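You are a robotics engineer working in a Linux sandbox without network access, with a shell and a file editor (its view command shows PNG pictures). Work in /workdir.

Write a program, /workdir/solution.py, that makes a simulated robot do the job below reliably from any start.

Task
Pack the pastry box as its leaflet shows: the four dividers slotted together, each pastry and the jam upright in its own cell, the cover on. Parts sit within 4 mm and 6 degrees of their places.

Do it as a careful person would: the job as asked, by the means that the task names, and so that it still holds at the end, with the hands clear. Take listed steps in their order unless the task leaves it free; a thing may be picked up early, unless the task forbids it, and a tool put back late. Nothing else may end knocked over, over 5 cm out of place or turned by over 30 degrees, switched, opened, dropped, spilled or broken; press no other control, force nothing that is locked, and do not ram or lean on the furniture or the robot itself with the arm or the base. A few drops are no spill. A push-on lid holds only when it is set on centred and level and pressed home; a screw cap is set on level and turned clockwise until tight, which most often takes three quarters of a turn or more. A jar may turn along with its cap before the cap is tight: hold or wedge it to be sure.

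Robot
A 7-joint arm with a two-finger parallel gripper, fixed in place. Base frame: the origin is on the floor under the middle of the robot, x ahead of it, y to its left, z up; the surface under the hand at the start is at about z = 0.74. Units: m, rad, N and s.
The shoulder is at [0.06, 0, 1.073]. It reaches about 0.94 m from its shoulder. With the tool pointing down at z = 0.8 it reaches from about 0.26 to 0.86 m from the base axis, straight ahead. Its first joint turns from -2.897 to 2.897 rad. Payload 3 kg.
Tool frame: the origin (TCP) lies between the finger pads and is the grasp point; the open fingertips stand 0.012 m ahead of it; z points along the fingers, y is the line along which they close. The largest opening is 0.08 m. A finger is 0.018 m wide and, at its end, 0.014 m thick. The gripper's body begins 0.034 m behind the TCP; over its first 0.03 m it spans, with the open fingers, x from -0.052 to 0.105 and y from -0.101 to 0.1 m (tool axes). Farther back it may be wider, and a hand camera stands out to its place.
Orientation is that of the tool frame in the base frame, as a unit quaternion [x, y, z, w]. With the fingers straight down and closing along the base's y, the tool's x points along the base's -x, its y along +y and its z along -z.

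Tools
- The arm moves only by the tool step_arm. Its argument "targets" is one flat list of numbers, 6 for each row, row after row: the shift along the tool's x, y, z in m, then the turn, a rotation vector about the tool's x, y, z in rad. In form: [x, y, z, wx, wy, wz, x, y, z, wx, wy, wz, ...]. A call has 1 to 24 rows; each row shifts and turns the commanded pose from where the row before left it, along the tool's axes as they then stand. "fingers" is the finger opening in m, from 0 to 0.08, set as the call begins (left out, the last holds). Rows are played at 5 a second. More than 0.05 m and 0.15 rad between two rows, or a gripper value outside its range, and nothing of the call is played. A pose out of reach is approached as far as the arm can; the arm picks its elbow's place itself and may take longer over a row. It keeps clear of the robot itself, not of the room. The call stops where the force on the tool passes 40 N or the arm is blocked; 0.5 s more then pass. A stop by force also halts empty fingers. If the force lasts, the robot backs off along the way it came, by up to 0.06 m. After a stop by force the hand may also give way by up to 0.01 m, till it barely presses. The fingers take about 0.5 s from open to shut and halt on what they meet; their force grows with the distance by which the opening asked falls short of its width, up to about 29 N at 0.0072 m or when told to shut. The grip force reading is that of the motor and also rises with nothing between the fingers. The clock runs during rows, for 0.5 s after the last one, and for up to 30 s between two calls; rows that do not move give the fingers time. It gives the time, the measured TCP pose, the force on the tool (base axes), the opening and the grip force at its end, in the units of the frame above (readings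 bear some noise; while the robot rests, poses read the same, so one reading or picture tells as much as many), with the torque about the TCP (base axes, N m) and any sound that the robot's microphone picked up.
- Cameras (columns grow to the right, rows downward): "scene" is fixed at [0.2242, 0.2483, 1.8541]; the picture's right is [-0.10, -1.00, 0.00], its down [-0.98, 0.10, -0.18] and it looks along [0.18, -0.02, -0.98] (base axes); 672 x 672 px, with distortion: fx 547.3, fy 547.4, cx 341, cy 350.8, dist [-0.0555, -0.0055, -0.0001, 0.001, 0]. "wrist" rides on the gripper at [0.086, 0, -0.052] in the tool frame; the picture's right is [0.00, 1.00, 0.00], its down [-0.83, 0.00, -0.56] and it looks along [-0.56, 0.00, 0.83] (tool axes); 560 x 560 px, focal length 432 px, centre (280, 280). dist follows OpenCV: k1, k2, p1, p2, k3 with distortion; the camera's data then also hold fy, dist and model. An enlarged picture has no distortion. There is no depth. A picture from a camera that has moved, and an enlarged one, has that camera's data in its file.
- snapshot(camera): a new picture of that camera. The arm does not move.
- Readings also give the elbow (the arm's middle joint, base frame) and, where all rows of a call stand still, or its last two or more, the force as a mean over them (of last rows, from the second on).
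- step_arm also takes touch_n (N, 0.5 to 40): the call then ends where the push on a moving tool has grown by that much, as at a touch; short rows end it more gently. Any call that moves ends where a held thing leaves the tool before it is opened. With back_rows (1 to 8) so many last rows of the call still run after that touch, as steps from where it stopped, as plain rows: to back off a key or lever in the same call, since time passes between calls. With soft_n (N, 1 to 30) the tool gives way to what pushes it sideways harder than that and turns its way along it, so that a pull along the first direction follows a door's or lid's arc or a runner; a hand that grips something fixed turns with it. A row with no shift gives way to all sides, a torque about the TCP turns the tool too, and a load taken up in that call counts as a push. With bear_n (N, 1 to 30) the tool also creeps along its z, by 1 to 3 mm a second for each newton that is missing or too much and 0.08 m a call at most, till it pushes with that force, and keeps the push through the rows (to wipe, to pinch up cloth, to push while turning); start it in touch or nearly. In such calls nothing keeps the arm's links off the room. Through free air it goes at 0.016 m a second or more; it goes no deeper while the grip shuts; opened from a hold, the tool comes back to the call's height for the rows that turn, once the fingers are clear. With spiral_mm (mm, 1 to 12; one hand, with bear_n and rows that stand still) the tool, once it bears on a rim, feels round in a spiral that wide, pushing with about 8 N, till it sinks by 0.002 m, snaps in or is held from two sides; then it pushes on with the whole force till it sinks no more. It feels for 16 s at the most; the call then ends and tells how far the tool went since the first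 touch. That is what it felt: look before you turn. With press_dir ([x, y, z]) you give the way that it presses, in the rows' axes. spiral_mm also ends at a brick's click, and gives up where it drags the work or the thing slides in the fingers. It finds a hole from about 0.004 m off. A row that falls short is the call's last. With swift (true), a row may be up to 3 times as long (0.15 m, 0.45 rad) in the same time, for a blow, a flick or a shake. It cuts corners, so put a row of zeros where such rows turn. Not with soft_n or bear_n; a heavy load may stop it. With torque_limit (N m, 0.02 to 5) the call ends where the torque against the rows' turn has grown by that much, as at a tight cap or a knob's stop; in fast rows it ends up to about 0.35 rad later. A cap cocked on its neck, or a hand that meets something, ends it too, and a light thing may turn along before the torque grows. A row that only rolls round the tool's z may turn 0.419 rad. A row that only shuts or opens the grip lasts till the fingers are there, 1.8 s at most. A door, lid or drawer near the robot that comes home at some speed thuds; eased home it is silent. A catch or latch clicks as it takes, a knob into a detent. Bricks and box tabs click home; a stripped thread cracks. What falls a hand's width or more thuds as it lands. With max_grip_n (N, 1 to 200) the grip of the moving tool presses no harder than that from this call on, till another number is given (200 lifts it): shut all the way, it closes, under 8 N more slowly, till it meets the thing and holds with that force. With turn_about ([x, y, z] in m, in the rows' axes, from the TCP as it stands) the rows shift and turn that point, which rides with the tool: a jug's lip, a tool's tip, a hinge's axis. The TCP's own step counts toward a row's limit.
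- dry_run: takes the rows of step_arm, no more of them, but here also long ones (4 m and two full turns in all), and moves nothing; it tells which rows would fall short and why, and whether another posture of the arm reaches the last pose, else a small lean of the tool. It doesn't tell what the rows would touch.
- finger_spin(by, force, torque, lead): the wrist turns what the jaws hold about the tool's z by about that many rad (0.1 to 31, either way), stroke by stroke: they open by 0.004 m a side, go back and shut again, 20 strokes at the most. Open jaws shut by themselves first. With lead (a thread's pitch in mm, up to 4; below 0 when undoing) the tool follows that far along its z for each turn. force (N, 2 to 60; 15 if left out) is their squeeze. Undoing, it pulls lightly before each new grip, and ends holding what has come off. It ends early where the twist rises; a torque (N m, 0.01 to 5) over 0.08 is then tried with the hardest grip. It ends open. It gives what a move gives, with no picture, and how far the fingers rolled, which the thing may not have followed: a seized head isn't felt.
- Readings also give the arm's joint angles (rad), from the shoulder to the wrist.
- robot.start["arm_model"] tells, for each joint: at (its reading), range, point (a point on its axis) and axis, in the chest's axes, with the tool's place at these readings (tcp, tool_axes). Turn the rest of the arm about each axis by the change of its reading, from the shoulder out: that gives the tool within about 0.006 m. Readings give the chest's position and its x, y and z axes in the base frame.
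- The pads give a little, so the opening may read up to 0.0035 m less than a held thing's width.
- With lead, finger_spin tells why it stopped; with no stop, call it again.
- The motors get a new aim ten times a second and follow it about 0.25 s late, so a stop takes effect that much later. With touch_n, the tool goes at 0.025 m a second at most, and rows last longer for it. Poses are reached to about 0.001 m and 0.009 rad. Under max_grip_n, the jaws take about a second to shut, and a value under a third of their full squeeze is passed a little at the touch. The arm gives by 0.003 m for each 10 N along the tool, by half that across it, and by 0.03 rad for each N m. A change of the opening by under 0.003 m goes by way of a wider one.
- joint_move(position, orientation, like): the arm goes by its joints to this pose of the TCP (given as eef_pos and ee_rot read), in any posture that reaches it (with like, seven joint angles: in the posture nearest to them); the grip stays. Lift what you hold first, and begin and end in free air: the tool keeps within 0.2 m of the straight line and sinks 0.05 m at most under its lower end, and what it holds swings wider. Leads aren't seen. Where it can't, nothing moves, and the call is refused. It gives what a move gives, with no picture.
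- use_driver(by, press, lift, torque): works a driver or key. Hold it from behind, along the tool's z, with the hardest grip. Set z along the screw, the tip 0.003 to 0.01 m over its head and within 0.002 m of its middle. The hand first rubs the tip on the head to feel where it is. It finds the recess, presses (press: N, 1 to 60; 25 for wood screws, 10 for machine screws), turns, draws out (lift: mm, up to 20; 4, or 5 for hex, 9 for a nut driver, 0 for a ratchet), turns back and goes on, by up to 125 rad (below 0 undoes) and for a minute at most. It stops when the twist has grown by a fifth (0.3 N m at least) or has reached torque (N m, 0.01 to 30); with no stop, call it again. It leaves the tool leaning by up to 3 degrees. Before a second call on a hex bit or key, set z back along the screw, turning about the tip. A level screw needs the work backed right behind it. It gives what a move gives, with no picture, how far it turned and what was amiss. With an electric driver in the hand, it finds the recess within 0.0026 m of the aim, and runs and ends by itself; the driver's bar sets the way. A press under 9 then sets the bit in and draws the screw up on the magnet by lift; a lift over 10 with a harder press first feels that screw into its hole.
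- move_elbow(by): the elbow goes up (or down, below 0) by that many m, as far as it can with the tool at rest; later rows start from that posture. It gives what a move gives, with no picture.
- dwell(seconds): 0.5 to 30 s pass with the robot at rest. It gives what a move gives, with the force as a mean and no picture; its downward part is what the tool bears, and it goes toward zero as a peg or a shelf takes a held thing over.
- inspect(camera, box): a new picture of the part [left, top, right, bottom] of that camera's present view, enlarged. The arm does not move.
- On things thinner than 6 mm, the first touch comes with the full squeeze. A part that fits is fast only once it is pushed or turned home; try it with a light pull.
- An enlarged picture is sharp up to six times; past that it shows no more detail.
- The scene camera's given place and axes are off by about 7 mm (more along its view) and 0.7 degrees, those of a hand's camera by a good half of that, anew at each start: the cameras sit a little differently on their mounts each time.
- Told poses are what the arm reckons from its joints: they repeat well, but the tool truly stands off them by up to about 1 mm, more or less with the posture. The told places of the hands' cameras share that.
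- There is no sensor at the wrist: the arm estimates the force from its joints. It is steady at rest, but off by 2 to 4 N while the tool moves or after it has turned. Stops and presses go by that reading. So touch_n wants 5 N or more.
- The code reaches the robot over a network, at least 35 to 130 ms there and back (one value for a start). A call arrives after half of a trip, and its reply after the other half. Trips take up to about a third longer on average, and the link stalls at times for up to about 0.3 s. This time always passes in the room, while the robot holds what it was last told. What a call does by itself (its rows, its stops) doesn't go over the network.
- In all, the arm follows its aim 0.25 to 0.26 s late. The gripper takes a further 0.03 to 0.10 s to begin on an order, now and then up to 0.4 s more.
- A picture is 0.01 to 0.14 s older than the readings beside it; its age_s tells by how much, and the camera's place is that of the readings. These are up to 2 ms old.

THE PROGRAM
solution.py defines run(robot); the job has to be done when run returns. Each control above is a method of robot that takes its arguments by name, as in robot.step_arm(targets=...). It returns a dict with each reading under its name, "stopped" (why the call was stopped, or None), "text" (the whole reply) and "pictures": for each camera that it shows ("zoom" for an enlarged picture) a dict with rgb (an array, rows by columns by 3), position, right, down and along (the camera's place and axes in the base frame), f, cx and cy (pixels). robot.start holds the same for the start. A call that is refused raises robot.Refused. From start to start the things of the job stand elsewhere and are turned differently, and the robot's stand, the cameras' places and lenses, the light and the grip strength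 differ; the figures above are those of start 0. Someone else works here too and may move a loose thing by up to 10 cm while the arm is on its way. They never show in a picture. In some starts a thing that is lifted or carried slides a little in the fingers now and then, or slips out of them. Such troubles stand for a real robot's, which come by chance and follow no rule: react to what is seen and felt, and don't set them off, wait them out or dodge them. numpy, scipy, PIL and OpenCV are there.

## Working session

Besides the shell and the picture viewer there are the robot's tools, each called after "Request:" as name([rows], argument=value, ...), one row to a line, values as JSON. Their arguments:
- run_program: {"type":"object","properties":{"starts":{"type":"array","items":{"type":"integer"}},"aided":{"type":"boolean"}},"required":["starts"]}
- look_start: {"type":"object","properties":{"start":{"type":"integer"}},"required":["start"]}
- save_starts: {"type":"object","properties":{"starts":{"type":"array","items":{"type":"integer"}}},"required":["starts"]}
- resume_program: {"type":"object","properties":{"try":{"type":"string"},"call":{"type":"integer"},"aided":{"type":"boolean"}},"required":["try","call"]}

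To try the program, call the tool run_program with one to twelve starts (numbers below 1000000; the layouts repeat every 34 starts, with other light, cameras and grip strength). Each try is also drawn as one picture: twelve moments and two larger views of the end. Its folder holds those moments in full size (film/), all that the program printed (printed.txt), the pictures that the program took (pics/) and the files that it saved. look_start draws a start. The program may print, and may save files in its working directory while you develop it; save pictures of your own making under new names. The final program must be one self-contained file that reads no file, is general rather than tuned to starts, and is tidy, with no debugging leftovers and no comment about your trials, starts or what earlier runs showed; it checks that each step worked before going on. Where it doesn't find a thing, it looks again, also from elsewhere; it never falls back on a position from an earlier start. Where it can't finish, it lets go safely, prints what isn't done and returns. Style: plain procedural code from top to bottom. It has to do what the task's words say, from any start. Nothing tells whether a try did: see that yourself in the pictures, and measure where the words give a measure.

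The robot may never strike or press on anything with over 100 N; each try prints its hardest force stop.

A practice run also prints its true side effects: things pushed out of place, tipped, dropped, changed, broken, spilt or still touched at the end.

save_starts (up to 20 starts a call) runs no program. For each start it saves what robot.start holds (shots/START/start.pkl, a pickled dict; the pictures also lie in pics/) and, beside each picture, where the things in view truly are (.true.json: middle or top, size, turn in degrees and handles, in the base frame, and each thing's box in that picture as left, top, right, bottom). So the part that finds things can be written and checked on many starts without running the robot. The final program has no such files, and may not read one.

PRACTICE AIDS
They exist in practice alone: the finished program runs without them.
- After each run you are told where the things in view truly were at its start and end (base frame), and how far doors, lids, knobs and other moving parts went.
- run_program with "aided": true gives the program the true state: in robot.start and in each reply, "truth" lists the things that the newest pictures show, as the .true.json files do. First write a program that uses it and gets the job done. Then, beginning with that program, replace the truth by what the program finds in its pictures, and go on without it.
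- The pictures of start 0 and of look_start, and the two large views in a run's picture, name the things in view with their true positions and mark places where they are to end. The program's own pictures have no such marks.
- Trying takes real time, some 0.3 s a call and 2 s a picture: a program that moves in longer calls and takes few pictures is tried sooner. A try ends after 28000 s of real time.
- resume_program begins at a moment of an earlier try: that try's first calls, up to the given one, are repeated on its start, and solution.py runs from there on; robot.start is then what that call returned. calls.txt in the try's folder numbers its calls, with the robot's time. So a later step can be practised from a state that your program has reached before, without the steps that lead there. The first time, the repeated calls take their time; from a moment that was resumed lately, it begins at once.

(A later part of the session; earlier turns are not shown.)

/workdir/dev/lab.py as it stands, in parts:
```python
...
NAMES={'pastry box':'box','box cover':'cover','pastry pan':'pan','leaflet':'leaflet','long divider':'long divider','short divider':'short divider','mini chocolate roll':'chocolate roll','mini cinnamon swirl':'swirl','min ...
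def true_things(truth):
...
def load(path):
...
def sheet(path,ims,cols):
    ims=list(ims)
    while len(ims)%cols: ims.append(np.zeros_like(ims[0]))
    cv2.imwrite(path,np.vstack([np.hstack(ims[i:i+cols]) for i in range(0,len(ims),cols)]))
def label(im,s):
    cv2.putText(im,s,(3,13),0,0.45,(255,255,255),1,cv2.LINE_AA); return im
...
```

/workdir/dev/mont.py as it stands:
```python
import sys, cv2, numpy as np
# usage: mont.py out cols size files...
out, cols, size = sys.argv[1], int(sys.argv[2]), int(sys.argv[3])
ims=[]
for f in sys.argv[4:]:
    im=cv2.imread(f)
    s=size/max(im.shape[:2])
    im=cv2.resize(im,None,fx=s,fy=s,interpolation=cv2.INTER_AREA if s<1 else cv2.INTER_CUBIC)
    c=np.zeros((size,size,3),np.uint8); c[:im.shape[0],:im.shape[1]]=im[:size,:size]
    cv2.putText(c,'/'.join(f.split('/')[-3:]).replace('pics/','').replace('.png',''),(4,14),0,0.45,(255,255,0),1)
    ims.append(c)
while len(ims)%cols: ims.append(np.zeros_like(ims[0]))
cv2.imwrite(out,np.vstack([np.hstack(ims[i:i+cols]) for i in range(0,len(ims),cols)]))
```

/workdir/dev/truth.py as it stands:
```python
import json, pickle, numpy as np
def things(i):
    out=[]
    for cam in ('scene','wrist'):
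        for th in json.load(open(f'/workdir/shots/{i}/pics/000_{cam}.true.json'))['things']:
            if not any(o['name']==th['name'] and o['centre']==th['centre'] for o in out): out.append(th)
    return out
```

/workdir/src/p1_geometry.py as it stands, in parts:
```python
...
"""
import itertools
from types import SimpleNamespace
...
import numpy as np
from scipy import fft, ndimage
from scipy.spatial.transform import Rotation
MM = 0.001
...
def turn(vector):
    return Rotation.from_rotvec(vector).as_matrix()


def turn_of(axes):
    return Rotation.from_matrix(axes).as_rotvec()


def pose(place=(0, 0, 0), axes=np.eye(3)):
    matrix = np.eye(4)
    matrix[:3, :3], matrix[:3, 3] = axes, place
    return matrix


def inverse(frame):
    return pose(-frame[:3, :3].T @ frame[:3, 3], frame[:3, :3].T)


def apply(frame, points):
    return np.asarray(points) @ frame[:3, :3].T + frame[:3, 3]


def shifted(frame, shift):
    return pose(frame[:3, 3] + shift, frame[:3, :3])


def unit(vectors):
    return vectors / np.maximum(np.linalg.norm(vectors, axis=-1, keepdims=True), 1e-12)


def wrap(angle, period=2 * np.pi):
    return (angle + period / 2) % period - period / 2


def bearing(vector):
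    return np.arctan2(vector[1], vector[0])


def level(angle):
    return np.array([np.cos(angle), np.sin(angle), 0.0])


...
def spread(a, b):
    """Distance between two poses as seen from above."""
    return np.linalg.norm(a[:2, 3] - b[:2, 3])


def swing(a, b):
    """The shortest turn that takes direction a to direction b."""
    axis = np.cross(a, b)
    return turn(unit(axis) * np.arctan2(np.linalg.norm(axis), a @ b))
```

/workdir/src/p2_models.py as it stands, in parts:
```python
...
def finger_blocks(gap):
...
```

```bash
cd /workdir
cat > dev/t6.py <<'E'
exec(open('dev/lab.py').read()); exec(open('dev/truth.py').read())
import collections
near=collections.defaultdict(list)
for i in range(34):
    R=things(i); T=true_things(R)
    far=[(t.kind[:5],round(np.hypot(t.pose[0,3]-.06,t.pose[1,3]),3)) for t in T if t.kind in PASTRIES+DIVIDERS+('cover',) and np.hypot(t.pose[0,3]-.06,t.pose[1,3])>.81]
    if far: print(i,far)
    for o in R:
        if o['name'] in NAMES and not (o['name']=='leaflet'): continue
        if 'size' not in o: continue
        P=pose(o['centre'],turn(np.radians(o['yaw'])*Z))
        d=[(np.linalg.norm(np.maximum(abs(apply(inverse(P),t.pose[:3,3])[:2])-np.array(o['size'][:2])/2,0)),t.kind) for t in T if t.kind not in('leaflet','pan','rack')]
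        near[o['name'],tuple(o['size']),tuple(o['foot_top_z'])].append((round(min(d)[0],3),min(d)[1],i))
np.set_printoptions(legacy='1.25')
for k,v in near.items(): print(k,len(v),sorted(v)[:4])
E
python dev/t6.py
```

```text
3 [('crois', np.float64(0.813))]
5 [('short', np.float64(0.813))]
8 [('crois', np.float64(0.834))]
11 [('short', np.float64(0.842)), ('long ', np.float64(0.818)), ('short', np.float64(0.866))]
12 [('crois', np.float64(0.812))]
13 [('crois', np.float64(0.844)), ('swirl', np.float64(0.873))]
15 [('swirl', np.float64(0.841))]
16 [('crois', np.float64(0.817))]
17 [('short', np.float64(0.819)), ('short', np.float64(0.848)), ('crois', np.float64(0.876))]
18 [('short', np.float64(0.816))]
19 [('short', np.float64(0.825)), ('choco', np.float64(0.835))]
22 [('short', np.float64(0.836)), ('choco', np.float64(0.862))]
23 [('choco', np.float64(0.86))]
24 [('brioc', np.float64(0.888))]
25 [('jam', np.float64(0.867))]
26 [('short', np.float64(0.836)), ('crois', np.float64(0.823))]
27 [('crois', np.float64(0.852))]
28 [('short', np.float64(0.817)), ('brioc', np.float64(0.811))]
30 [('jam', np.float64(0.867))]
32 [('choco', np.float64(0.863)), ('crois', np.float64(0.831))]
33 [('swirl', np.float64(0.837))]
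('feed shelf', (0.164, 0.07, 0.02), (0.74, 0.76)) 5 [(0.155, 'cover', 16), (0.159, 'cover', 13), (0.162, 'cover', 3), (0.165, 'cover', 2)]
('leaflet', (0.42, 0.193, 0.265), (0.74, 1.005)) 2 [(0.073, 'short divider', 5), (0.079, 'swirl', 30)]
```

```bash
cd /workdir; python - <<'E'
import pickle,numpy as np
S=[pickle.load(open(f'shots/{i}/start.pkl','rb')) for i in range(34)]
print(np.round([s['chest position'][2] for s in S],3)); print(np.round([s['eef_pos'] for s in S],2).tolist())
E
python dev/mont.py view/a.png 4 500 $(for i in 2 3 5 13 16 17 18 22 24 26 28 30; do echo shots/$i/pics/000_scene.png; done)
```

```text
[1.073 1.073 1.073 1.073 1.073 1.073 1.073 1.073 1.073 1.073 1.073 1.073
 1.073 1.073 1.073 1.073 1.073 1.073 1.073 1.073 1.073 1.073 1.073 1.073
 1.073 1.073 1.073 1.073 1.073 1.073 1.073 1.073 1.073 1.073]
[[0.42, 0.03, 1.02], [0.4, 0.26, 1.05], [0.11, 0.45, 0.98], [0.13, 0.38, 1.01], [0.27, 0.4, 1.01], [0.4, 0.39, 0.99], [0.41, 0.19, 1.02], [0.41, 0.18, 1.02], [0.5, 0.04, 0.99], [0.21, 0.35, 1.06], [0.04, 0.39, 1.01], [0.31, 0.34, 0.99], [0.48, 0.07, 1.06], [0.26, 0.42, 1.07], [0.22, 0.41, 0.98], [0.55, 0.07, 0.98], [0.09, 0.38, 1.03], [0.54, -0.03, 0.99], [0.51, 0.23, 1.01], [0.45, 0.22, 1.06], [0.24, 0.32, 1.01], [0.42, 0.05, 0.99], [0.45, 0.21, 0.99], [0.38, -0.01, 1.08], [0.17, 0.4, 1.01], [0.53, -0.08, 1.04], [0.47, 0.13, 1.01], [0.42, -0.01, 0.98], [0.38, 0.3, 1.01], [0.18, 0.5, 1.01], [0.45, 0.32, 1.01], [0.37, 0.16, 1.05], [0.38, 0.3, 1.0], [0.14, 0.43, 1.02]]
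```

View /workdir/view/a.png

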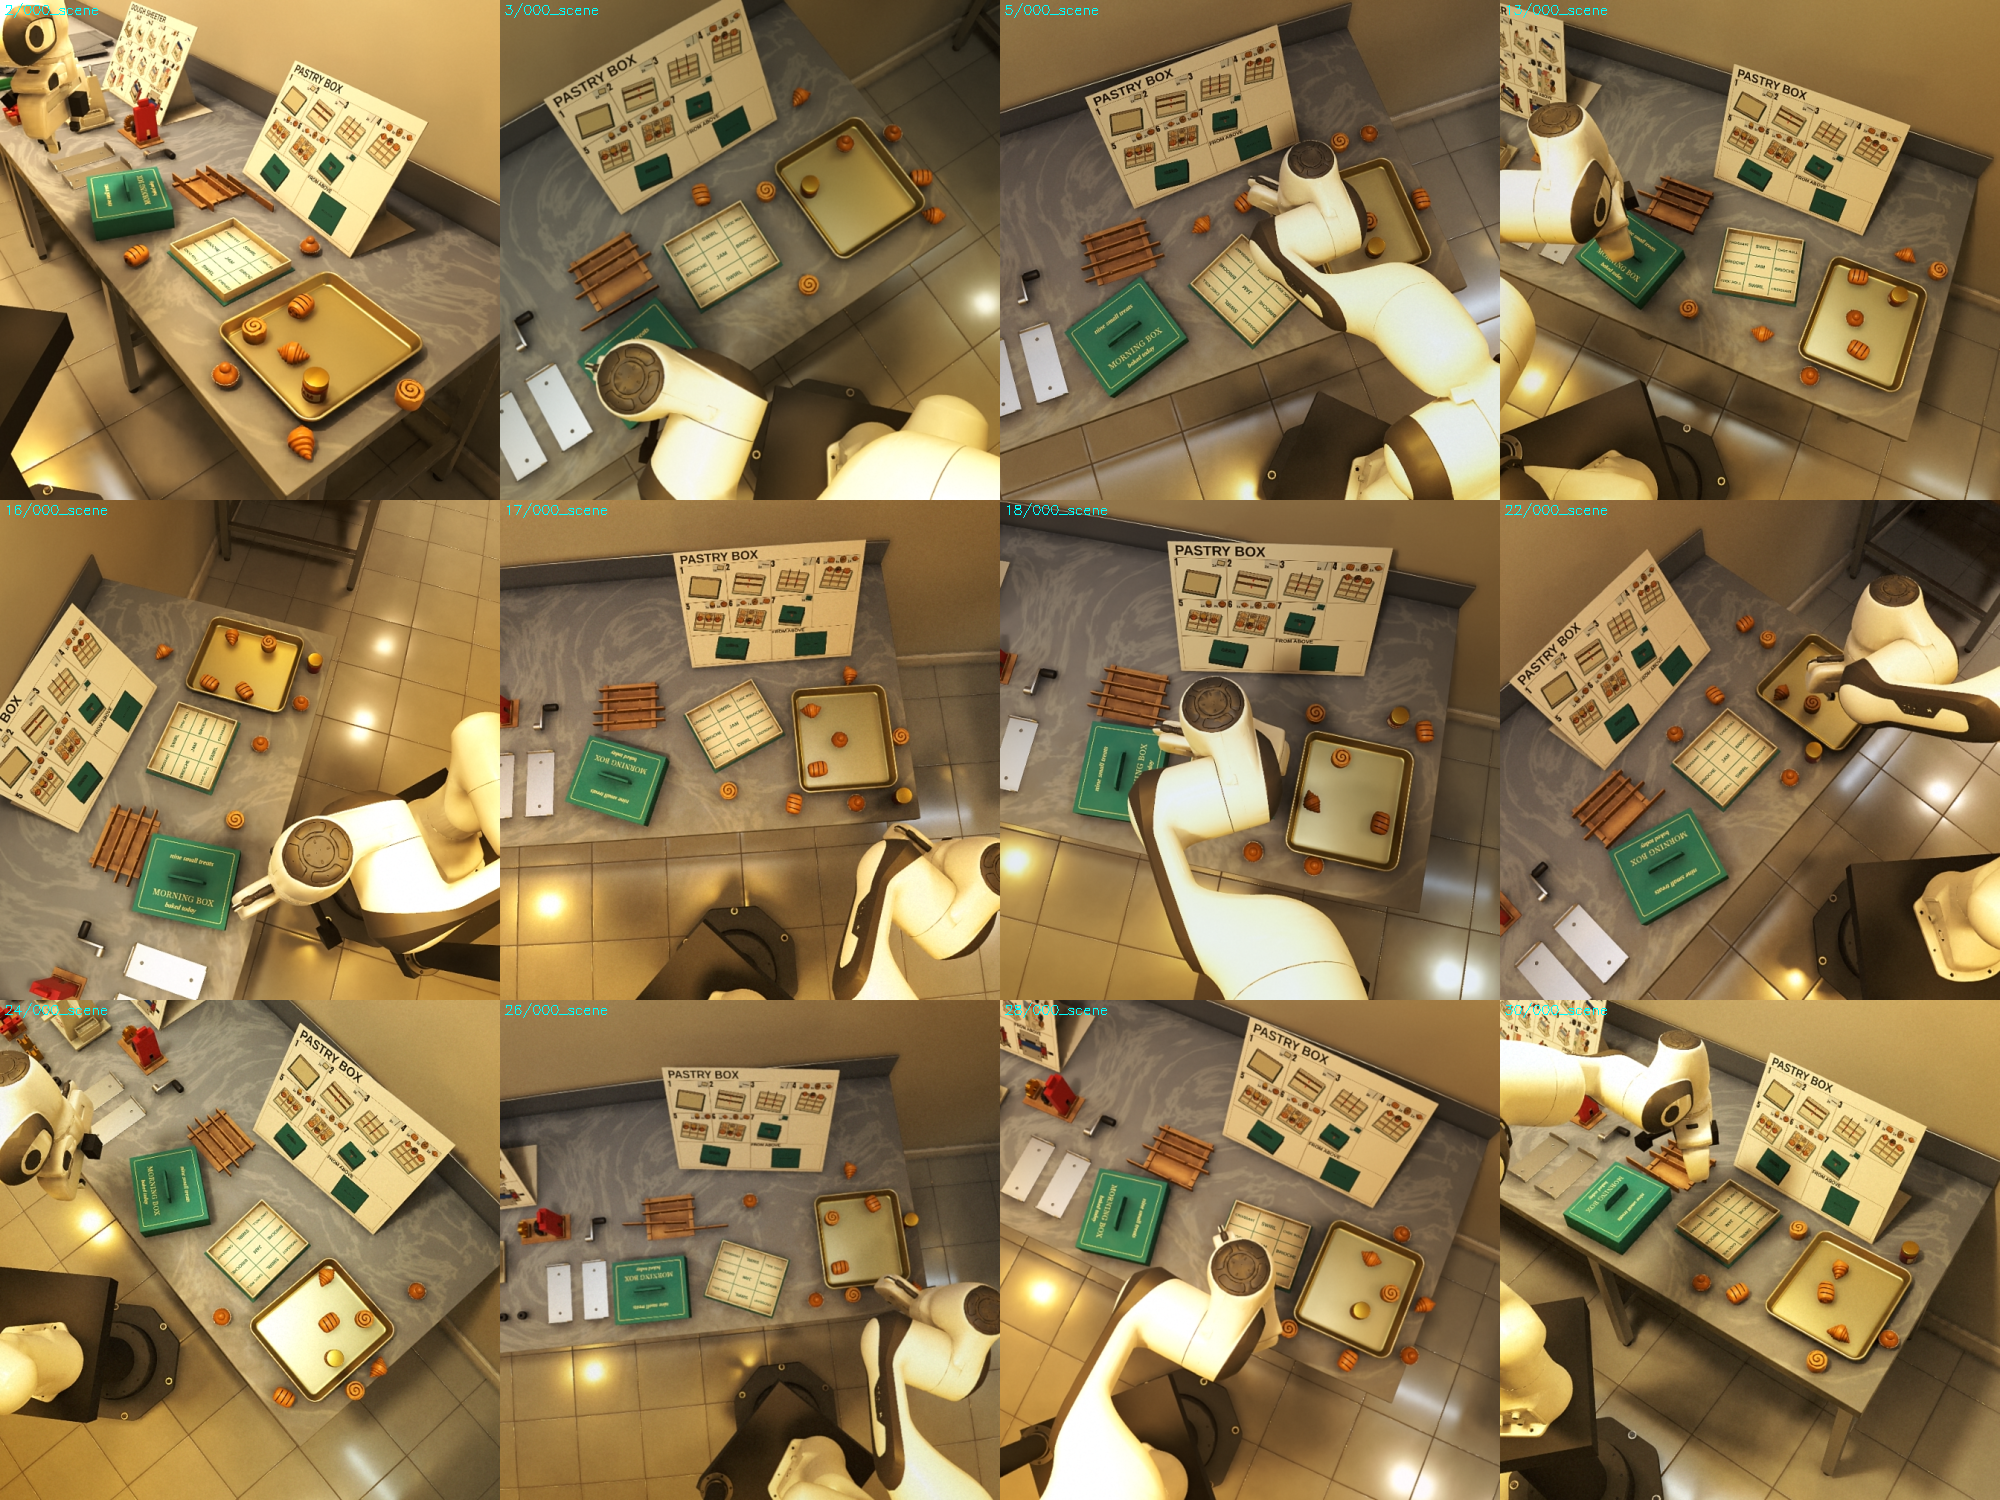

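```bash
cd /workdir; cat > src/p5_room.py <<'E'
# ---------------------------------------------------------------- room for the hand, and reach

SHOULDER = np.array([0.06, 0, 1.073])
HAND = np.array([(0, 0, -66, 33, 106, 36), (-26, 0, -68, 31, 34, 38),
                 (66, 0, -68, 43, 36, 38), (0, 0, -180, 62, 62, 80)]) * MM
CORNERS = np.array(list(itertools.product((-1, 1), repeat=3)))
SPINS = (-1.9, 3.45)


def downward(heading):
    """The tool's axes with the fingers down and the camera looking toward this heading."""
    return np.c_[-level(heading), level(heading + np.pi / 2), -Z]


def corners(frame, blocks):
    return apply(frame, (blocks[:, None, :3] + CORNERS * blocks[:, None, 3:]).reshape(-1, 3))


def separation(a, blocks_a, b, blocks_b):
    """A lower bound on the distance between two sets of blocks; below zero they overlap."""
    own, other = a[:3, :3].T, b[:3, :3].T
    axes = unit(np.vstack([own, other, np.cross(own[:, None], other).reshape(9, 3) + 1e-9])).T
    between = (apply(a, blocks_a[:, :3]) @ axes)[:, None] - apply(b, blocks_b[:, :3]) @ axes
    extent = (blocks_a[:, 3:] @ np.abs(own @ axes))[:, None] + blocks_b[:, 3:] @ np.abs(other @ axes)
    return (np.abs(between) - extent).max(2).min()


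def room_of(job, frame, blocks, without=()):
    """How far these blocks stay from the known things."""
    room = 0.1
    for thing in job.things:
        shape = MODELS[thing.kind]
        if spread(frame, thing.pose) < 1.5 * shape.size + 0.25 and not any(thing is t for t in without):
            room = min(room, separation(frame, blocks, thing.pose, shape.blocks))
    return room


def room_for_hand(job, tool, gap, without=()):
    blocks = np.vstack([HAND, finger_blocks(gap)])
    return min(corners(tool, blocks)[:, 2].min() - job.table, room_of(job, tool, blocks, without))


def posture(tool):
    """A tool pose as bearing, radius and height about the shoulder, spin of the wrist, and lean."""
    arm = tool[:3, 3] - SHOULDER
    lean = swing(-Z, tool[:3, 2])
    heading = bearing(-(lean.T @ tool[:3, 0]))
    spin = wrap(heading - bearing(arm) - np.mean(SPINS)) + np.mean(SPINS)
    return np.r_[bearing(arm), np.hypot(*arm[:2]), tool[2, 3], spin, turn(-bearing(arm) * Z) @ turn_of(lean)]


def tool_at(stance):
    side, radius, height, spin = stance[:4]
    return pose(SHOULDER * (1, 1, 0) + radius * level(side) + height * Z,
                turn(turn(side * Z) @ stance[4:]) @ downward(side + spin))


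def strain(tool):
    """Zero well within the arm's reach, one at its limit, more beyond it."""
    ahead = tool[:3, 2]
    wrist = tool[:3, 3] - 0.207 * ahead - SHOULDER
    inward = -unit(wrist * (1, 1, 0))
    inward = unit(inward - (inward @ ahead) * ahead)
    wrist = wrist + 0.088 * inward
    span = np.linalg.norm(wrist)
    elbow = np.arccos(np.clip((0.393 ** 2 + span ** 2 - 0.327 ** 2) / (2 * 0.393 * span), -1, 1))
    forearm = turn(elbow * unit(np.cross(Z, wrist))) @ unit(wrist)
    bend = np.arctan2(-forearm @ inward, forearm @ ahead)
    spin = np.arctan2(np.cross(tool[:3, 0], inward) @ ahead, tool[:3, 0] @ inward)
    spin = abs(wrap(spin - np.mean(SPINS))) - np.ptp(SPINS) / 2
    return max(0, 1 + (span - 0.712) / 0.03, 1 + (0.27 - span) / 0.03, 1 + spin / 0.2, 1 - bend / 0.3)
E
cat > src/p6_plans.py <<'E'
# ---------------------------------------------------------------- choosing grips

# For each kind: directions across which it can be held (degrees), its width there, the height
# that the fingertips come down to, and how much worse that hold is than the best.
ALL_ROUND = range(0, 180, 15)
HOLDS = {"long divider": [([90], 3, -5, 0), ([90], 3, -1, 0.6)],
         "short divider": [([90], 3, -5, 0), ([90], 3, -1, 0.6)],
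         "cover": [([90], 5, 55, 0), ([90], 5, 62, 0.5)],
         "croissant": [([90], 37, 15.5, 0), ([90], 37, 10, 0), ([70, 110], 40, 10, 2)],
         "chocolate roll": [([0], 47, 20, 0), ([0], 47, 13, 0), ([90], 38, 17, 0), ([90], 38, 10, 0),
                            ([70, 110], 46, 10, 2)],
         "swirl": [(ALL_ROUND, 41, 21, 0), (ALL_ROUND, 41, 13, 0), (ALL_ROUND, 41, 6, 0.2)],
         "brioche": [(ALL_ROUND, 18, 27.3, 0), (ALL_ROUND, 41, 10, 0.3), (ALL_ROUND, 41, 5, 0.3)],
         "jam": [(ALL_ROUND, 40, 22, 0), (ALL_ROUND, 40, 32, 0.5), (ALL_ROUND, 40, 12, 0.3)]}
PITCHES = (0, 12, -12, 24, -24, 34, -32, 42, 48)
MOST_DROP = 8 * MM


@functools.cache
def grips_of(kind):
    """The ways to hold a thing, best first: each is the tool's pose in the thing's frame."""
    shape, grips = MODELS[kind], []
    slides = [0]
    if kind in DIVIDERS:
        slides = [0, 10, -10] + [s * u for u in range(22, int(shape.size / MM) - 8, 10) for s in (-1, 1)]
    rolls = [0, 7, -7, 14, -14, 21, -21, 27, -27] if shape.period and kind != "cover" else [0]
    for directions, width, tips, worse in HOLDS[kind]:
        for across, flip, slide, pitch, roll in itertools.product(directions, (-90, 90), slides, PITCHES, rolls):
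            axes = downward(np.radians(across + flip)) @ turn(np.radians(roll) * X) @ turn(np.radians(pitch) * Y)
            touch = np.array([slide, 0, tips + 5]) * MM
            grips.append(SimpleNamespace(
                pose=pose(touch - 7 * MM * axes[:, 2], axes), width=width * MM, touch=touch,
                true=kind in DIVIDERS or (roll == 0 and worse < 2),
                cost=worse + abs(slide) / 70 + abs(pitch) / (40 if pitch > 0 else 25) + abs(roll) / 12))
    return sorted(grips, key=lambda grip: grip.cost)


def tightness(room):
    """What it costs to work with so little room."""
    return np.inf if room < 0.7 * MM else max(0, 1 - room / (5 * MM)) ** 2 * 2


def taking(job, thing, grip, without=()):
    """How to come at the thing for this grip, or None."""
    tool = thing.pose @ grip.pose
    cost = strain(tool)
    if cost > 1:
        return None
    without, best = (thing, *without), None
    for play, narrow in ((16 * MM, 0), (11 * MM, 0.3), (7 * MM, 0.8)):
        gap = grip.width + play * (0.7 if thing.kind in DIVIDERS else 1)
        room = room_for_hand(job, tool, gap, without)
        if room < 0.7 * MM:
            continue
        above, back = (min(room_for_hand(job, shifted(tool, d * way), gap, without)
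                           for d in (0.012, 0.025, 0.045, 0.07)) for way in (Z, -tool[:3, 2]))
        total = cost + narrow + tightness(min(room, above))
        if best is None or total < best.cost:
            best = SimpleNamespace(gap=gap, way=-tool[:3, 2] if back > min(room, above) - MM else Z, cost=total)
        if room > 5 * MM:
            break
    return best if best and best.cost < np.inf else None


def like_poses(kind, goal, grip):
    """The poses at the goal that look alike."""
    if not MODELS[kind].period:
        turns = np.arange(4) * np.pi / 2 - bearing(grip.pose[:3, 1])
    else:
        turns = np.arange(0, 6.28, MODELS[kind].period)
    return [goal @ pose(axes=turn(angle * Z)) for angle in turns]


def laying(job, thing, grip, goal, without=()):
    """Where the tool lets go of the thing so that it ends at the goal, or None."""
    gap, best = grip.width + 8 * MM, None
    for end in like_poses(thing.kind, goal, grip):
        tool = end @ grip.pose
        cost = strain(tool)
        if cost > 1:
            continue
        room = room_for_hand(job, tool, gap, (thing, *without))
        drop = max(0, MM - room) if thing.kind in PASTRIES else 0
        rooms = [room_for_hand(job, shifted(tool, (drop + d) * Z), gap, (thing, *without)) for d in (0, 0.02, 0.05)]
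        if drop > MOST_DROP or min(rooms) < 0.7 * MM:
            continue
        cost += drop / (5 * MM) + tightness(min(rooms[1:] if drop else rooms) + 2 * MM)
        if best is None or cost < best.cost:
            best = SimpleNamespace(end=end, tool=shifted(tool, drop * Z), gap=gap, drop=drop, cost=cost)
    return best


def best_plan(job, things, goal, any_grip=False, without=()):
    """The best way to bring one of the things to the goal in a single move, or None."""
    best = None
    for thing in things:
        for grip in grips_of(thing.kind):
            if best and grip.cost > best.cost:
                break
            if not (grip.true or any_grip):
                continue
            take = taking(job, thing, grip, without)
            if take is None or (best and grip.cost + take.cost > best.cost):
                continue
            lay = laying(job, thing, grip, goal, without)
            if lay and (best is None or grip.cost + take.cost + lay.cost < best.cost):
                best = SimpleNamespace(thing=thing, grip=grip, take=take, lay=lay,
                                       cost=grip.cost + take.cost + lay.cost)
    return best


def places_in_box():
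    """What goes where in the box's frame, in the leaflet's order."""
    places = [("long divider", pose((0, s * CELL[1] / 2, FLOOR + 10 * MM))) for s in (1, -1)]
    places += [("short divider", pose((s * CELL[0] / 2, 0, FLOOR + 10 * MM), turn(np.pi / 2 * Z))) for s in (-1, 1)]
    for row, kinds in enumerate(ROWS):
        places += [(kind, pose(CELL * (column - 1, 1 - row, 0) + FLOOR * Z)) for column, kind in enumerate(kinds)]
    return places + [("cover", pose(2 * MM * Z))]
E
sed -i 's/^import itertools$/import functools\nimport itertools/; s/from scipy import fft, ndimage/from scipy import ndimage/' src/p1_geometry.py
cat > dev/t7.py <<'E'
exec(open('dev/lab.py').read()); exec(open('dev/truth.py').read())
def desc(p):
    g=p.grip; st=posture(p.thing.pose@g.pose)
    return '%s r%.2f c%.1f u%d tip%d lean%d gap%d drop%.1f'%(p.thing.kind[:5],np.hypot(p.thing.pose[0,3]-.06,p.thing.pose[1,3]),p.cost,g.touch[0]/MM,g.touch[2]/MM-5,np.degrees(np.linalg.norm(st[4:])),p.take.gap/MM,p.lay.drop/MM)
for i in map(int,sys.argv[1:]):
    T=true_things([t for t in things(i) if not(t['name']=='leaflet' and t['centre'][0]<0.3 and t['centre'][1]>.9)])
    job=SimpleNamespace(things=T,table=.74); box=[t for t in T if t.kind=='box'][0]; done=[]; out=[]; t0=time.time()
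    for kind,goal in places_in_box():
        C=[t for t in T if t.kind==kind and not any(t is d for d in done)]
        if not C: continue
        p=best_plan(job,C,box.pose@goal)
        if p is None:
            g=[(g.cost+k.cost,g,k,t) for t in C for g in grips_of(kind) for k in [taking(job,t,g)] if k]
            if g:
                c,g,k,t=min(g,key=lambda a:a[0]); out.append('PARK '+desc(SimpleNamespace(thing=t,grip=g,take=k,cost=c,lay=SimpleNamespace(drop=0))))
            else: t=C[0]; out.append('NONE %s r%.3f'%(kind,np.hypot(t.pose[0,3]-.06,t.pose[1,3])))
            t.pose=box.pose@goal
        else:
            t=p.thing; 
            if p.cost>2.6: out.append(desc(p))
            t.pose=p.lay.end
        done.append(t)
    print(i,'%.0fs'%(time.time()-t0),' | '.join(out),flush=True)
E
(python dev/t7.py $(seq 0 16) > /tmp/a.txt &  python dev/t7.py $(seq 17 33) > /tmp/b.txt; wait); cat /tmp/a.txt /tmp/b.txt
```

```text
0 12s PARK crois r0.58 c0.0 u0 tip15 lean0 gap53 drop0.0 | PARK crois r0.35 c0.3 u0 tip15 lean12 gap53 drop0.0
1 10s PARK crois r0.36 c0.1 u0 tip10 lean0 gap53 drop0.0 | PARK crois r0.54 c0.7 u0 tip15 lean0 gap48 drop0.0
2 9s PARK crois r0.54 c0.0 u0 tip15 lean0 gap53 drop0.0 | PARK crois r0.54 c0.0 u0 tip15 lean0 gap53 drop0.0
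3 8s PARK crois r0.53 c0.0 u0 tip15 lean0 gap53 drop0.0 | PARK crois r0.81 c1.0 u0 tip15 lean34 gap53 drop0.0
4 12s PARK crois r0.46 c0.0 u0 tip15 lean0 gap53 drop0.0 | PARK crois r0.59 c2.9 u0 tip15 lean20 gap48 drop0.0
5 8s PARK crois r0.69 c0.0 u0 tip15 lean0 gap53 drop0.0
6 10s PARK crois r0.65 c0.0 u0 tip15 lean0 gap53 drop0.0 | PARK crois r0.41 c1.4 u0 tip15 lean0 gap48 drop0.0
7 10s PARK crois r0.50 c4.4 u0 tip15 lean24 gap44 drop0.0 | PARK choco r0.41 c1.5 u0 tip20 lean13 gap63 drop0.0 | NONE croissant r0.745
8 9s PARK crois r0.66 c0.0 u0 tip15 lean0 gap53 drop0.0 | PARK crois r0.83 c1.4 u0 tip15 lean34 gap53 drop0.0
9 13s PARK crois r0.64 c0.0 u0 tip15 lean0 gap53 drop0.0 | PARK crois r0.75 c0.0 u0 tip15 lean0 gap53 drop0.0
10 14s PARK crois r0.60 c0.0 u0 tip15 lean0 gap53 drop0.0 | PARK crois r0.42 c0.0 u0 tip15 lean0 gap53 drop0.0
11 10s short r0.84 c3.1 u42 tip-1 lean13 gap14 drop0.0 | short r0.87 c4.8 u42 tip-1 lean18 gap14 drop0.0 | PARK crois r0.48 c2.7 u0 tip15 lean21 gap48 drop0.0 | PARK crois r0.71 c3.5 u0 tip15 lean21 gap53 drop0.0
12 14s long  r0.63 c2.9 u-32 tip-1 lean13 gap14 drop0.0 | PARK crois r0.70 c0.0 u0 tip15 lean0 gap53 drop0.0 | PARK crois r0.81 c1.0 u0 tip15 lean23 gap53 drop0.0
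13 7s PARK crois r0.45 c0.0 u0 tip15 lean0 gap53 drop0.0 | PARK swirl r0.87 c1.5 u0 tip21 lean41 gap57 drop0.0 | PARK crois r0.84 c2.4 u0 tip15 lean18 gap53 drop0.0
14 11s PARK crois r0.40 c0.0 u0 tip15 lean0 gap53 drop0.0 | PARK choco r0.48 c1.2 u0 tip20 lean14 gap63 drop0.0 | PARK crois r0.33 c0.6 u0 tip15 lean24 gap53 drop0.0
15 6s PARK crois r0.62 c0.1 u0 tip15 lean0 gap53 drop0.0 | NONE croissant r0.784
16 11s PARK crois r0.71 c0.0 u0 tip15 lean0 gap53 drop0.0 | PARK crois r0.82 c1.6 u0 tip15 lean14 gap53 drop0.0
17 10s short r0.85 c4.3 u10 tip-1 lean21 gap14 drop0.0 | PARK crois r0.75 c0.0 u0 tip15 lean0 gap53 drop0.0 | NONE croissant r0.876
18 11s PARK crois r0.67 c0.0 u0 tip15 lean0 gap53 drop0.0 | PARK crois r0.45 c1.7 u0 tip15 lean13 gap53 drop0.0
19 14s PARK crois r0.59 c0.0 u0 tip15 lean0 gap53 drop0.0 | PARK choco r0.83 c1.4 u0 tip17 lean23 gap54 drop0.0 | PARK crois r0.78 c0.3 u0 tip15 lean12 gap53 drop0.0
20 8s PARK crois r0.66 c0.0 u0 tip15 lean0 gap53 drop0.0 | PARK crois r0.51 c0.6 u0 tip15 lean0 gap48 drop0.0
21 17s PARK crois r0.39 c0.0 u0 tip15 lean0 gap53 drop0.0 | PARK crois r0.64 c0.0 u0 tip15 lean0 gap53 drop0.0
22 18s short r0.84 c2.9 u10 tip-1 lean13 gap14 drop0.0 | PARK crois r0.63 c0.0 u0 tip15 lean0 gap53 drop0.0 | choco r0.86 c2.7 u0 tip20 lean24 gap63 drop5.6 | PARK crois r0.61 c0.0 u0 tip15 lean0 gap53 drop0.0
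23 30s NONE long divider r0.658 | PARK crois r0.42 c0.0 u0 tip15 lean0 gap53 drop0.0 | PARK choco r0.86 c1.3 u0 tip17 lean41 gap54 drop0.0 | PARK crois r0.51 c0.0 u0 tip15 lean0 gap53 drop0.0
24 8s PARK crois r0.69 c0.0 u0 tip15 lean0 gap53 drop0.0 | PARK crois r0.77 c0.2 u0 tip15 lean0 gap53 drop0.0
25 15s PARK crois r0.47 c0.0 u0 tip15 lean0 gap53 drop0.0 | PARK crois r0.49 c0.0 u0 tip15 lean0 gap53 drop0.0
26 8s short r0.84 c2.9 u10 tip-1 lean13 gap14 drop0.0 | PARK crois r0.54 c0.0 u0 tip15 lean0 gap53 drop0.0 | PARK crois r0.82 c1.0 u0 tip15 lean12 gap53 drop0.0
27 15s PARK crois r0.71 c0.0 u0 tip15 lean0 gap53 drop0.0 | PARK choco r0.71 c0.8 u0 tip20 lean7 gap63 drop0.0 | PARK choco r0.43 c2.1 u0 tip20 lean13 gap63 drop0.0 | PARK crois r0.85 c1.3 u0 tip15 lean23 gap53 drop0.0
28 13s PARK crois r0.71 c0.0 u0 tip15 lean0 gap53 drop0.0 | PARK crois r0.74 c0.5 u0 tip15 lean0 gap48 drop0.0
29 11s PARK crois r0.59 c0.0 u0 tip15 lean0 gap53 drop0.0 | PARK crois r0.47 c0.0 u0 tip15 lean0 gap53 drop0.0
30 14s PARK crois r0.64 c0.0 u0 tip15 lean0 gap53 drop0.0 | jam r0.87 c2.7 u0 tip32 lean32 gap56 drop0.0 | PARK crois r0.71 c0.0 u0 tip15 lean0 gap53 drop0.0
31 9s PARK crois r0.53 c0.0 u0 tip15 lean0 gap53 drop0.0 | PARK crois r0.33 c0.3 u0 tip15 lean11 gap53 drop0.0
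32 10s PARK crois r0.62 c0.0 u0 tip15 lean0 gap53 drop0.0 | PARK choco r0.86 c1.4 u0 tip17 lean34 gap54 drop0.0 | PARK crois r0.83 c1.9 u0 tip15 lean24 gap53 drop0.0
33 12s PARK crois r0.43 c0.0 u0 tip15 lean0 gap53 drop0.0 | PARK crois r0.54 c0.0 u0 tip15 lean0 gap53 drop0.0
```

```bash
cd /workdir; python - <<'E'
s=open('src/p6_plans.py').read()
s=s.replace('''        room = room_for_hand(job, tool, gap, (thing, *without))
        drop = max(0, MM - room) if thing.kind in PASTRIES else 0
        rooms = [room_for_hand(job, shifted(tool, (drop + d) * Z), gap, (thing, *without)) for d in (0, 0.02, 0.05)]
        if drop > MOST_DROP or min(rooms) < 0.7 * MM:
            continue
        cost += drop / (5 * MM) + tightness(min(rooms[1:] if drop else rooms) + 2 * MM)
        if best is None or cost < best.cost:
''','''        drop, most = 0, MOST_DROP if thing.kind in PASTRIES else 0
        while drop <= most and (room := room_for_hand(job, shifted(tool, drop * Z), gap, without)) < 0.9 * MM:
            drop += MM - room
        if drop > most:
            continue
        above = min(room_for_hand(job, shifted(tool, (drop + d) * Z), gap, without) for d in (0.008, 0.025, 0.05))
        cost += drop / (5 * MM) + tightness(above if most else min(above, room))
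        if cost < (best.cost if best else np.inf):
''').replace("gap, best = grip.width + 8 * MM, None","gap, without, best = grip.width + 8 * MM, (thing, *without), None")
open('src/p6_plans.py','w').write(s)
E
cat > dev/t8.py <<'E'
exec(open('dev/lab.py').read()); exec(open('dev/truth.py').read())
ims=[]
for i,k,r in ((7,'croissant',.745),(15,'croissant',.784),(17,'croissant',.876),(4,'croissant',.59),(7,'croissant',.5),(11,'croissant',.71),(11,'croissant',.48),(24,'brioche',.888)):
    T=true_things(things(i)); t=min([t for t in T if t.kind==k],key=lambda t:abs(np.hypot(t.pose[0,3]-.06,t.pose[1,3])-r))
    c=pickle.load(open(f'shots/{i}/start.pkl','rb'))['pictures']['scene']; d=t.pose[:3,3]-c['position']
    u=np.array([d@c['right'],d@c['down']])/(d@c['along']); r2=u@u; u=u*(1-.0555*r2-.0055*r2*r2)*c['f']+[c['cx'],c['cy']]; h=.13*c['f']/np.linalg.norm(d); s=400/(2*h)
    im=cv2.warpAffine(c['rgb'][:,:,::-1],np.array([[s,0,-(u[0]-h)*s],[0,s,-(u[1]-h)*s]]),(400,400),flags=cv2.INTER_CUBIC)
    v=-unit((t.pose[:3,3]-SHOULDER)*(1,1,0)); cv2.arrowedLine(im,(340,340),(int(340+45*v@c['right']),int(340+45*v@c['down'])),(255,255,0),2)
    ims.append(label(im,'%d %s'%(i,k)))
sheet('view/a.png',ims,4)
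E
python dev/t8.py; (python dev/t7.py $(seq 0 16) > /tmp/a.txt &  python dev/t7.py $(seq 17 33) > /tmp/b.txt; wait); cat /tmp/a.txt /tmp/b.txt | grep ' r0'
```

```text
3 5s PARK crois r0.81 c1.0 u0 tip15 lean34 gap53 drop0.0
4 8s PARK crois r0.59 c2.9 u0 tip15 lean20 gap48 drop0.0
6 4s crois r0.41 c2.8 u0 tip15 lean0 gap48 drop6.9
7 9s PARK crois r0.50 c4.4 u0 tip15 lean24 gap44 drop0.0 | PARK choco r0.41 c1.5 u0 tip20 lean13 gap63 drop0.0 | NONE croissant r0.745
8 6s PARK crois r0.83 c1.4 u0 tip15 lean34 gap53 drop0.0
11 8s short r0.84 c3.4 u42 tip-1 lean13 gap14 drop0.0 | short r0.87 c5.0 u42 tip-1 lean18 gap14 drop0.0 | PARK crois r0.48 c2.7 u0 tip15 lean21 gap48 drop0.0 | PARK crois r0.71 c3.5 u0 tip15 lean21 gap53 drop0.0
12 10s long  r0.63 c3.0 u-32 tip-1 lean13 gap14 drop0.0 | PARK crois r0.81 c1.0 u0 tip15 lean23 gap53 drop0.0
13 4s PARK swirl r0.87 c1.5 u0 tip21 lean41 gap57 drop0.0 | PARK crois r0.84 c2.4 u0 tip15 lean18 gap53 drop0.0
14 6s PARK choco r0.48 c1.2 u0 tip20 lean14 gap63 drop0.0 | PARK crois r0.33 c0.6 u0 tip15 lean24 gap53 drop0.0
15 3s NONE croissant r0.784
16 7s PARK crois r0.82 c1.6 u0 tip15 lean14 gap53 drop0.0
17 7s short r0.85 c4.6 u10 tip-1 lean21 gap14 drop0.0 | NONE croissant r0.876
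18 10s PARK crois r0.67 c0.0 u0 tip15 lean0 gap53 drop0.0 | PARK crois r0.45 c1.7 u0 tip15 lean13 gap53 drop0.0
19 9s PARK choco r0.83 c1.4 u0 tip17 lean23 gap54 drop0.0
22 9s short r0.84 c2.9 u10 tip-1 lean13 gap14 drop0.0 | choco r0.86 c2.7 u0 tip20 lean24 gap63 drop5.6
23 20s NONE long divider r0.658 | PARK choco r0.86 c1.3 u0 tip17 lean41 gap54 drop0.0
26 6s short r0.84 c2.9 u10 tip-1 lean13 gap14 drop0.0 | PARK crois r0.54 c0.0 u0 tip15 lean0 gap53 drop0.0 | PARK crois r0.82 c1.0 u0 tip15 lean12 gap53 drop0.0
27 11s PARK choco r0.71 c0.8 u0 tip20 lean7 gap63 drop0.0 | PARK choco r0.43 c2.1 u0 tip20 lean13 gap63 drop0.0 | PARK crois r0.85 c1.3 u0 tip15 lean23 gap53 drop0.0
30 7s jam r0.87 c2.7 u0 tip32 lean32 gap56 drop0.0
31 5s PARK crois r0.33 c0.3 u0 tip15 lean11 gap53 drop0.0
32 5s PARK choco r0.86 c1.4 u0 tip17 lean34 gap54 drop0.0 | PARK crois r0.83 c1.9 u0 tip15 lean24 gap53 drop0.0
```

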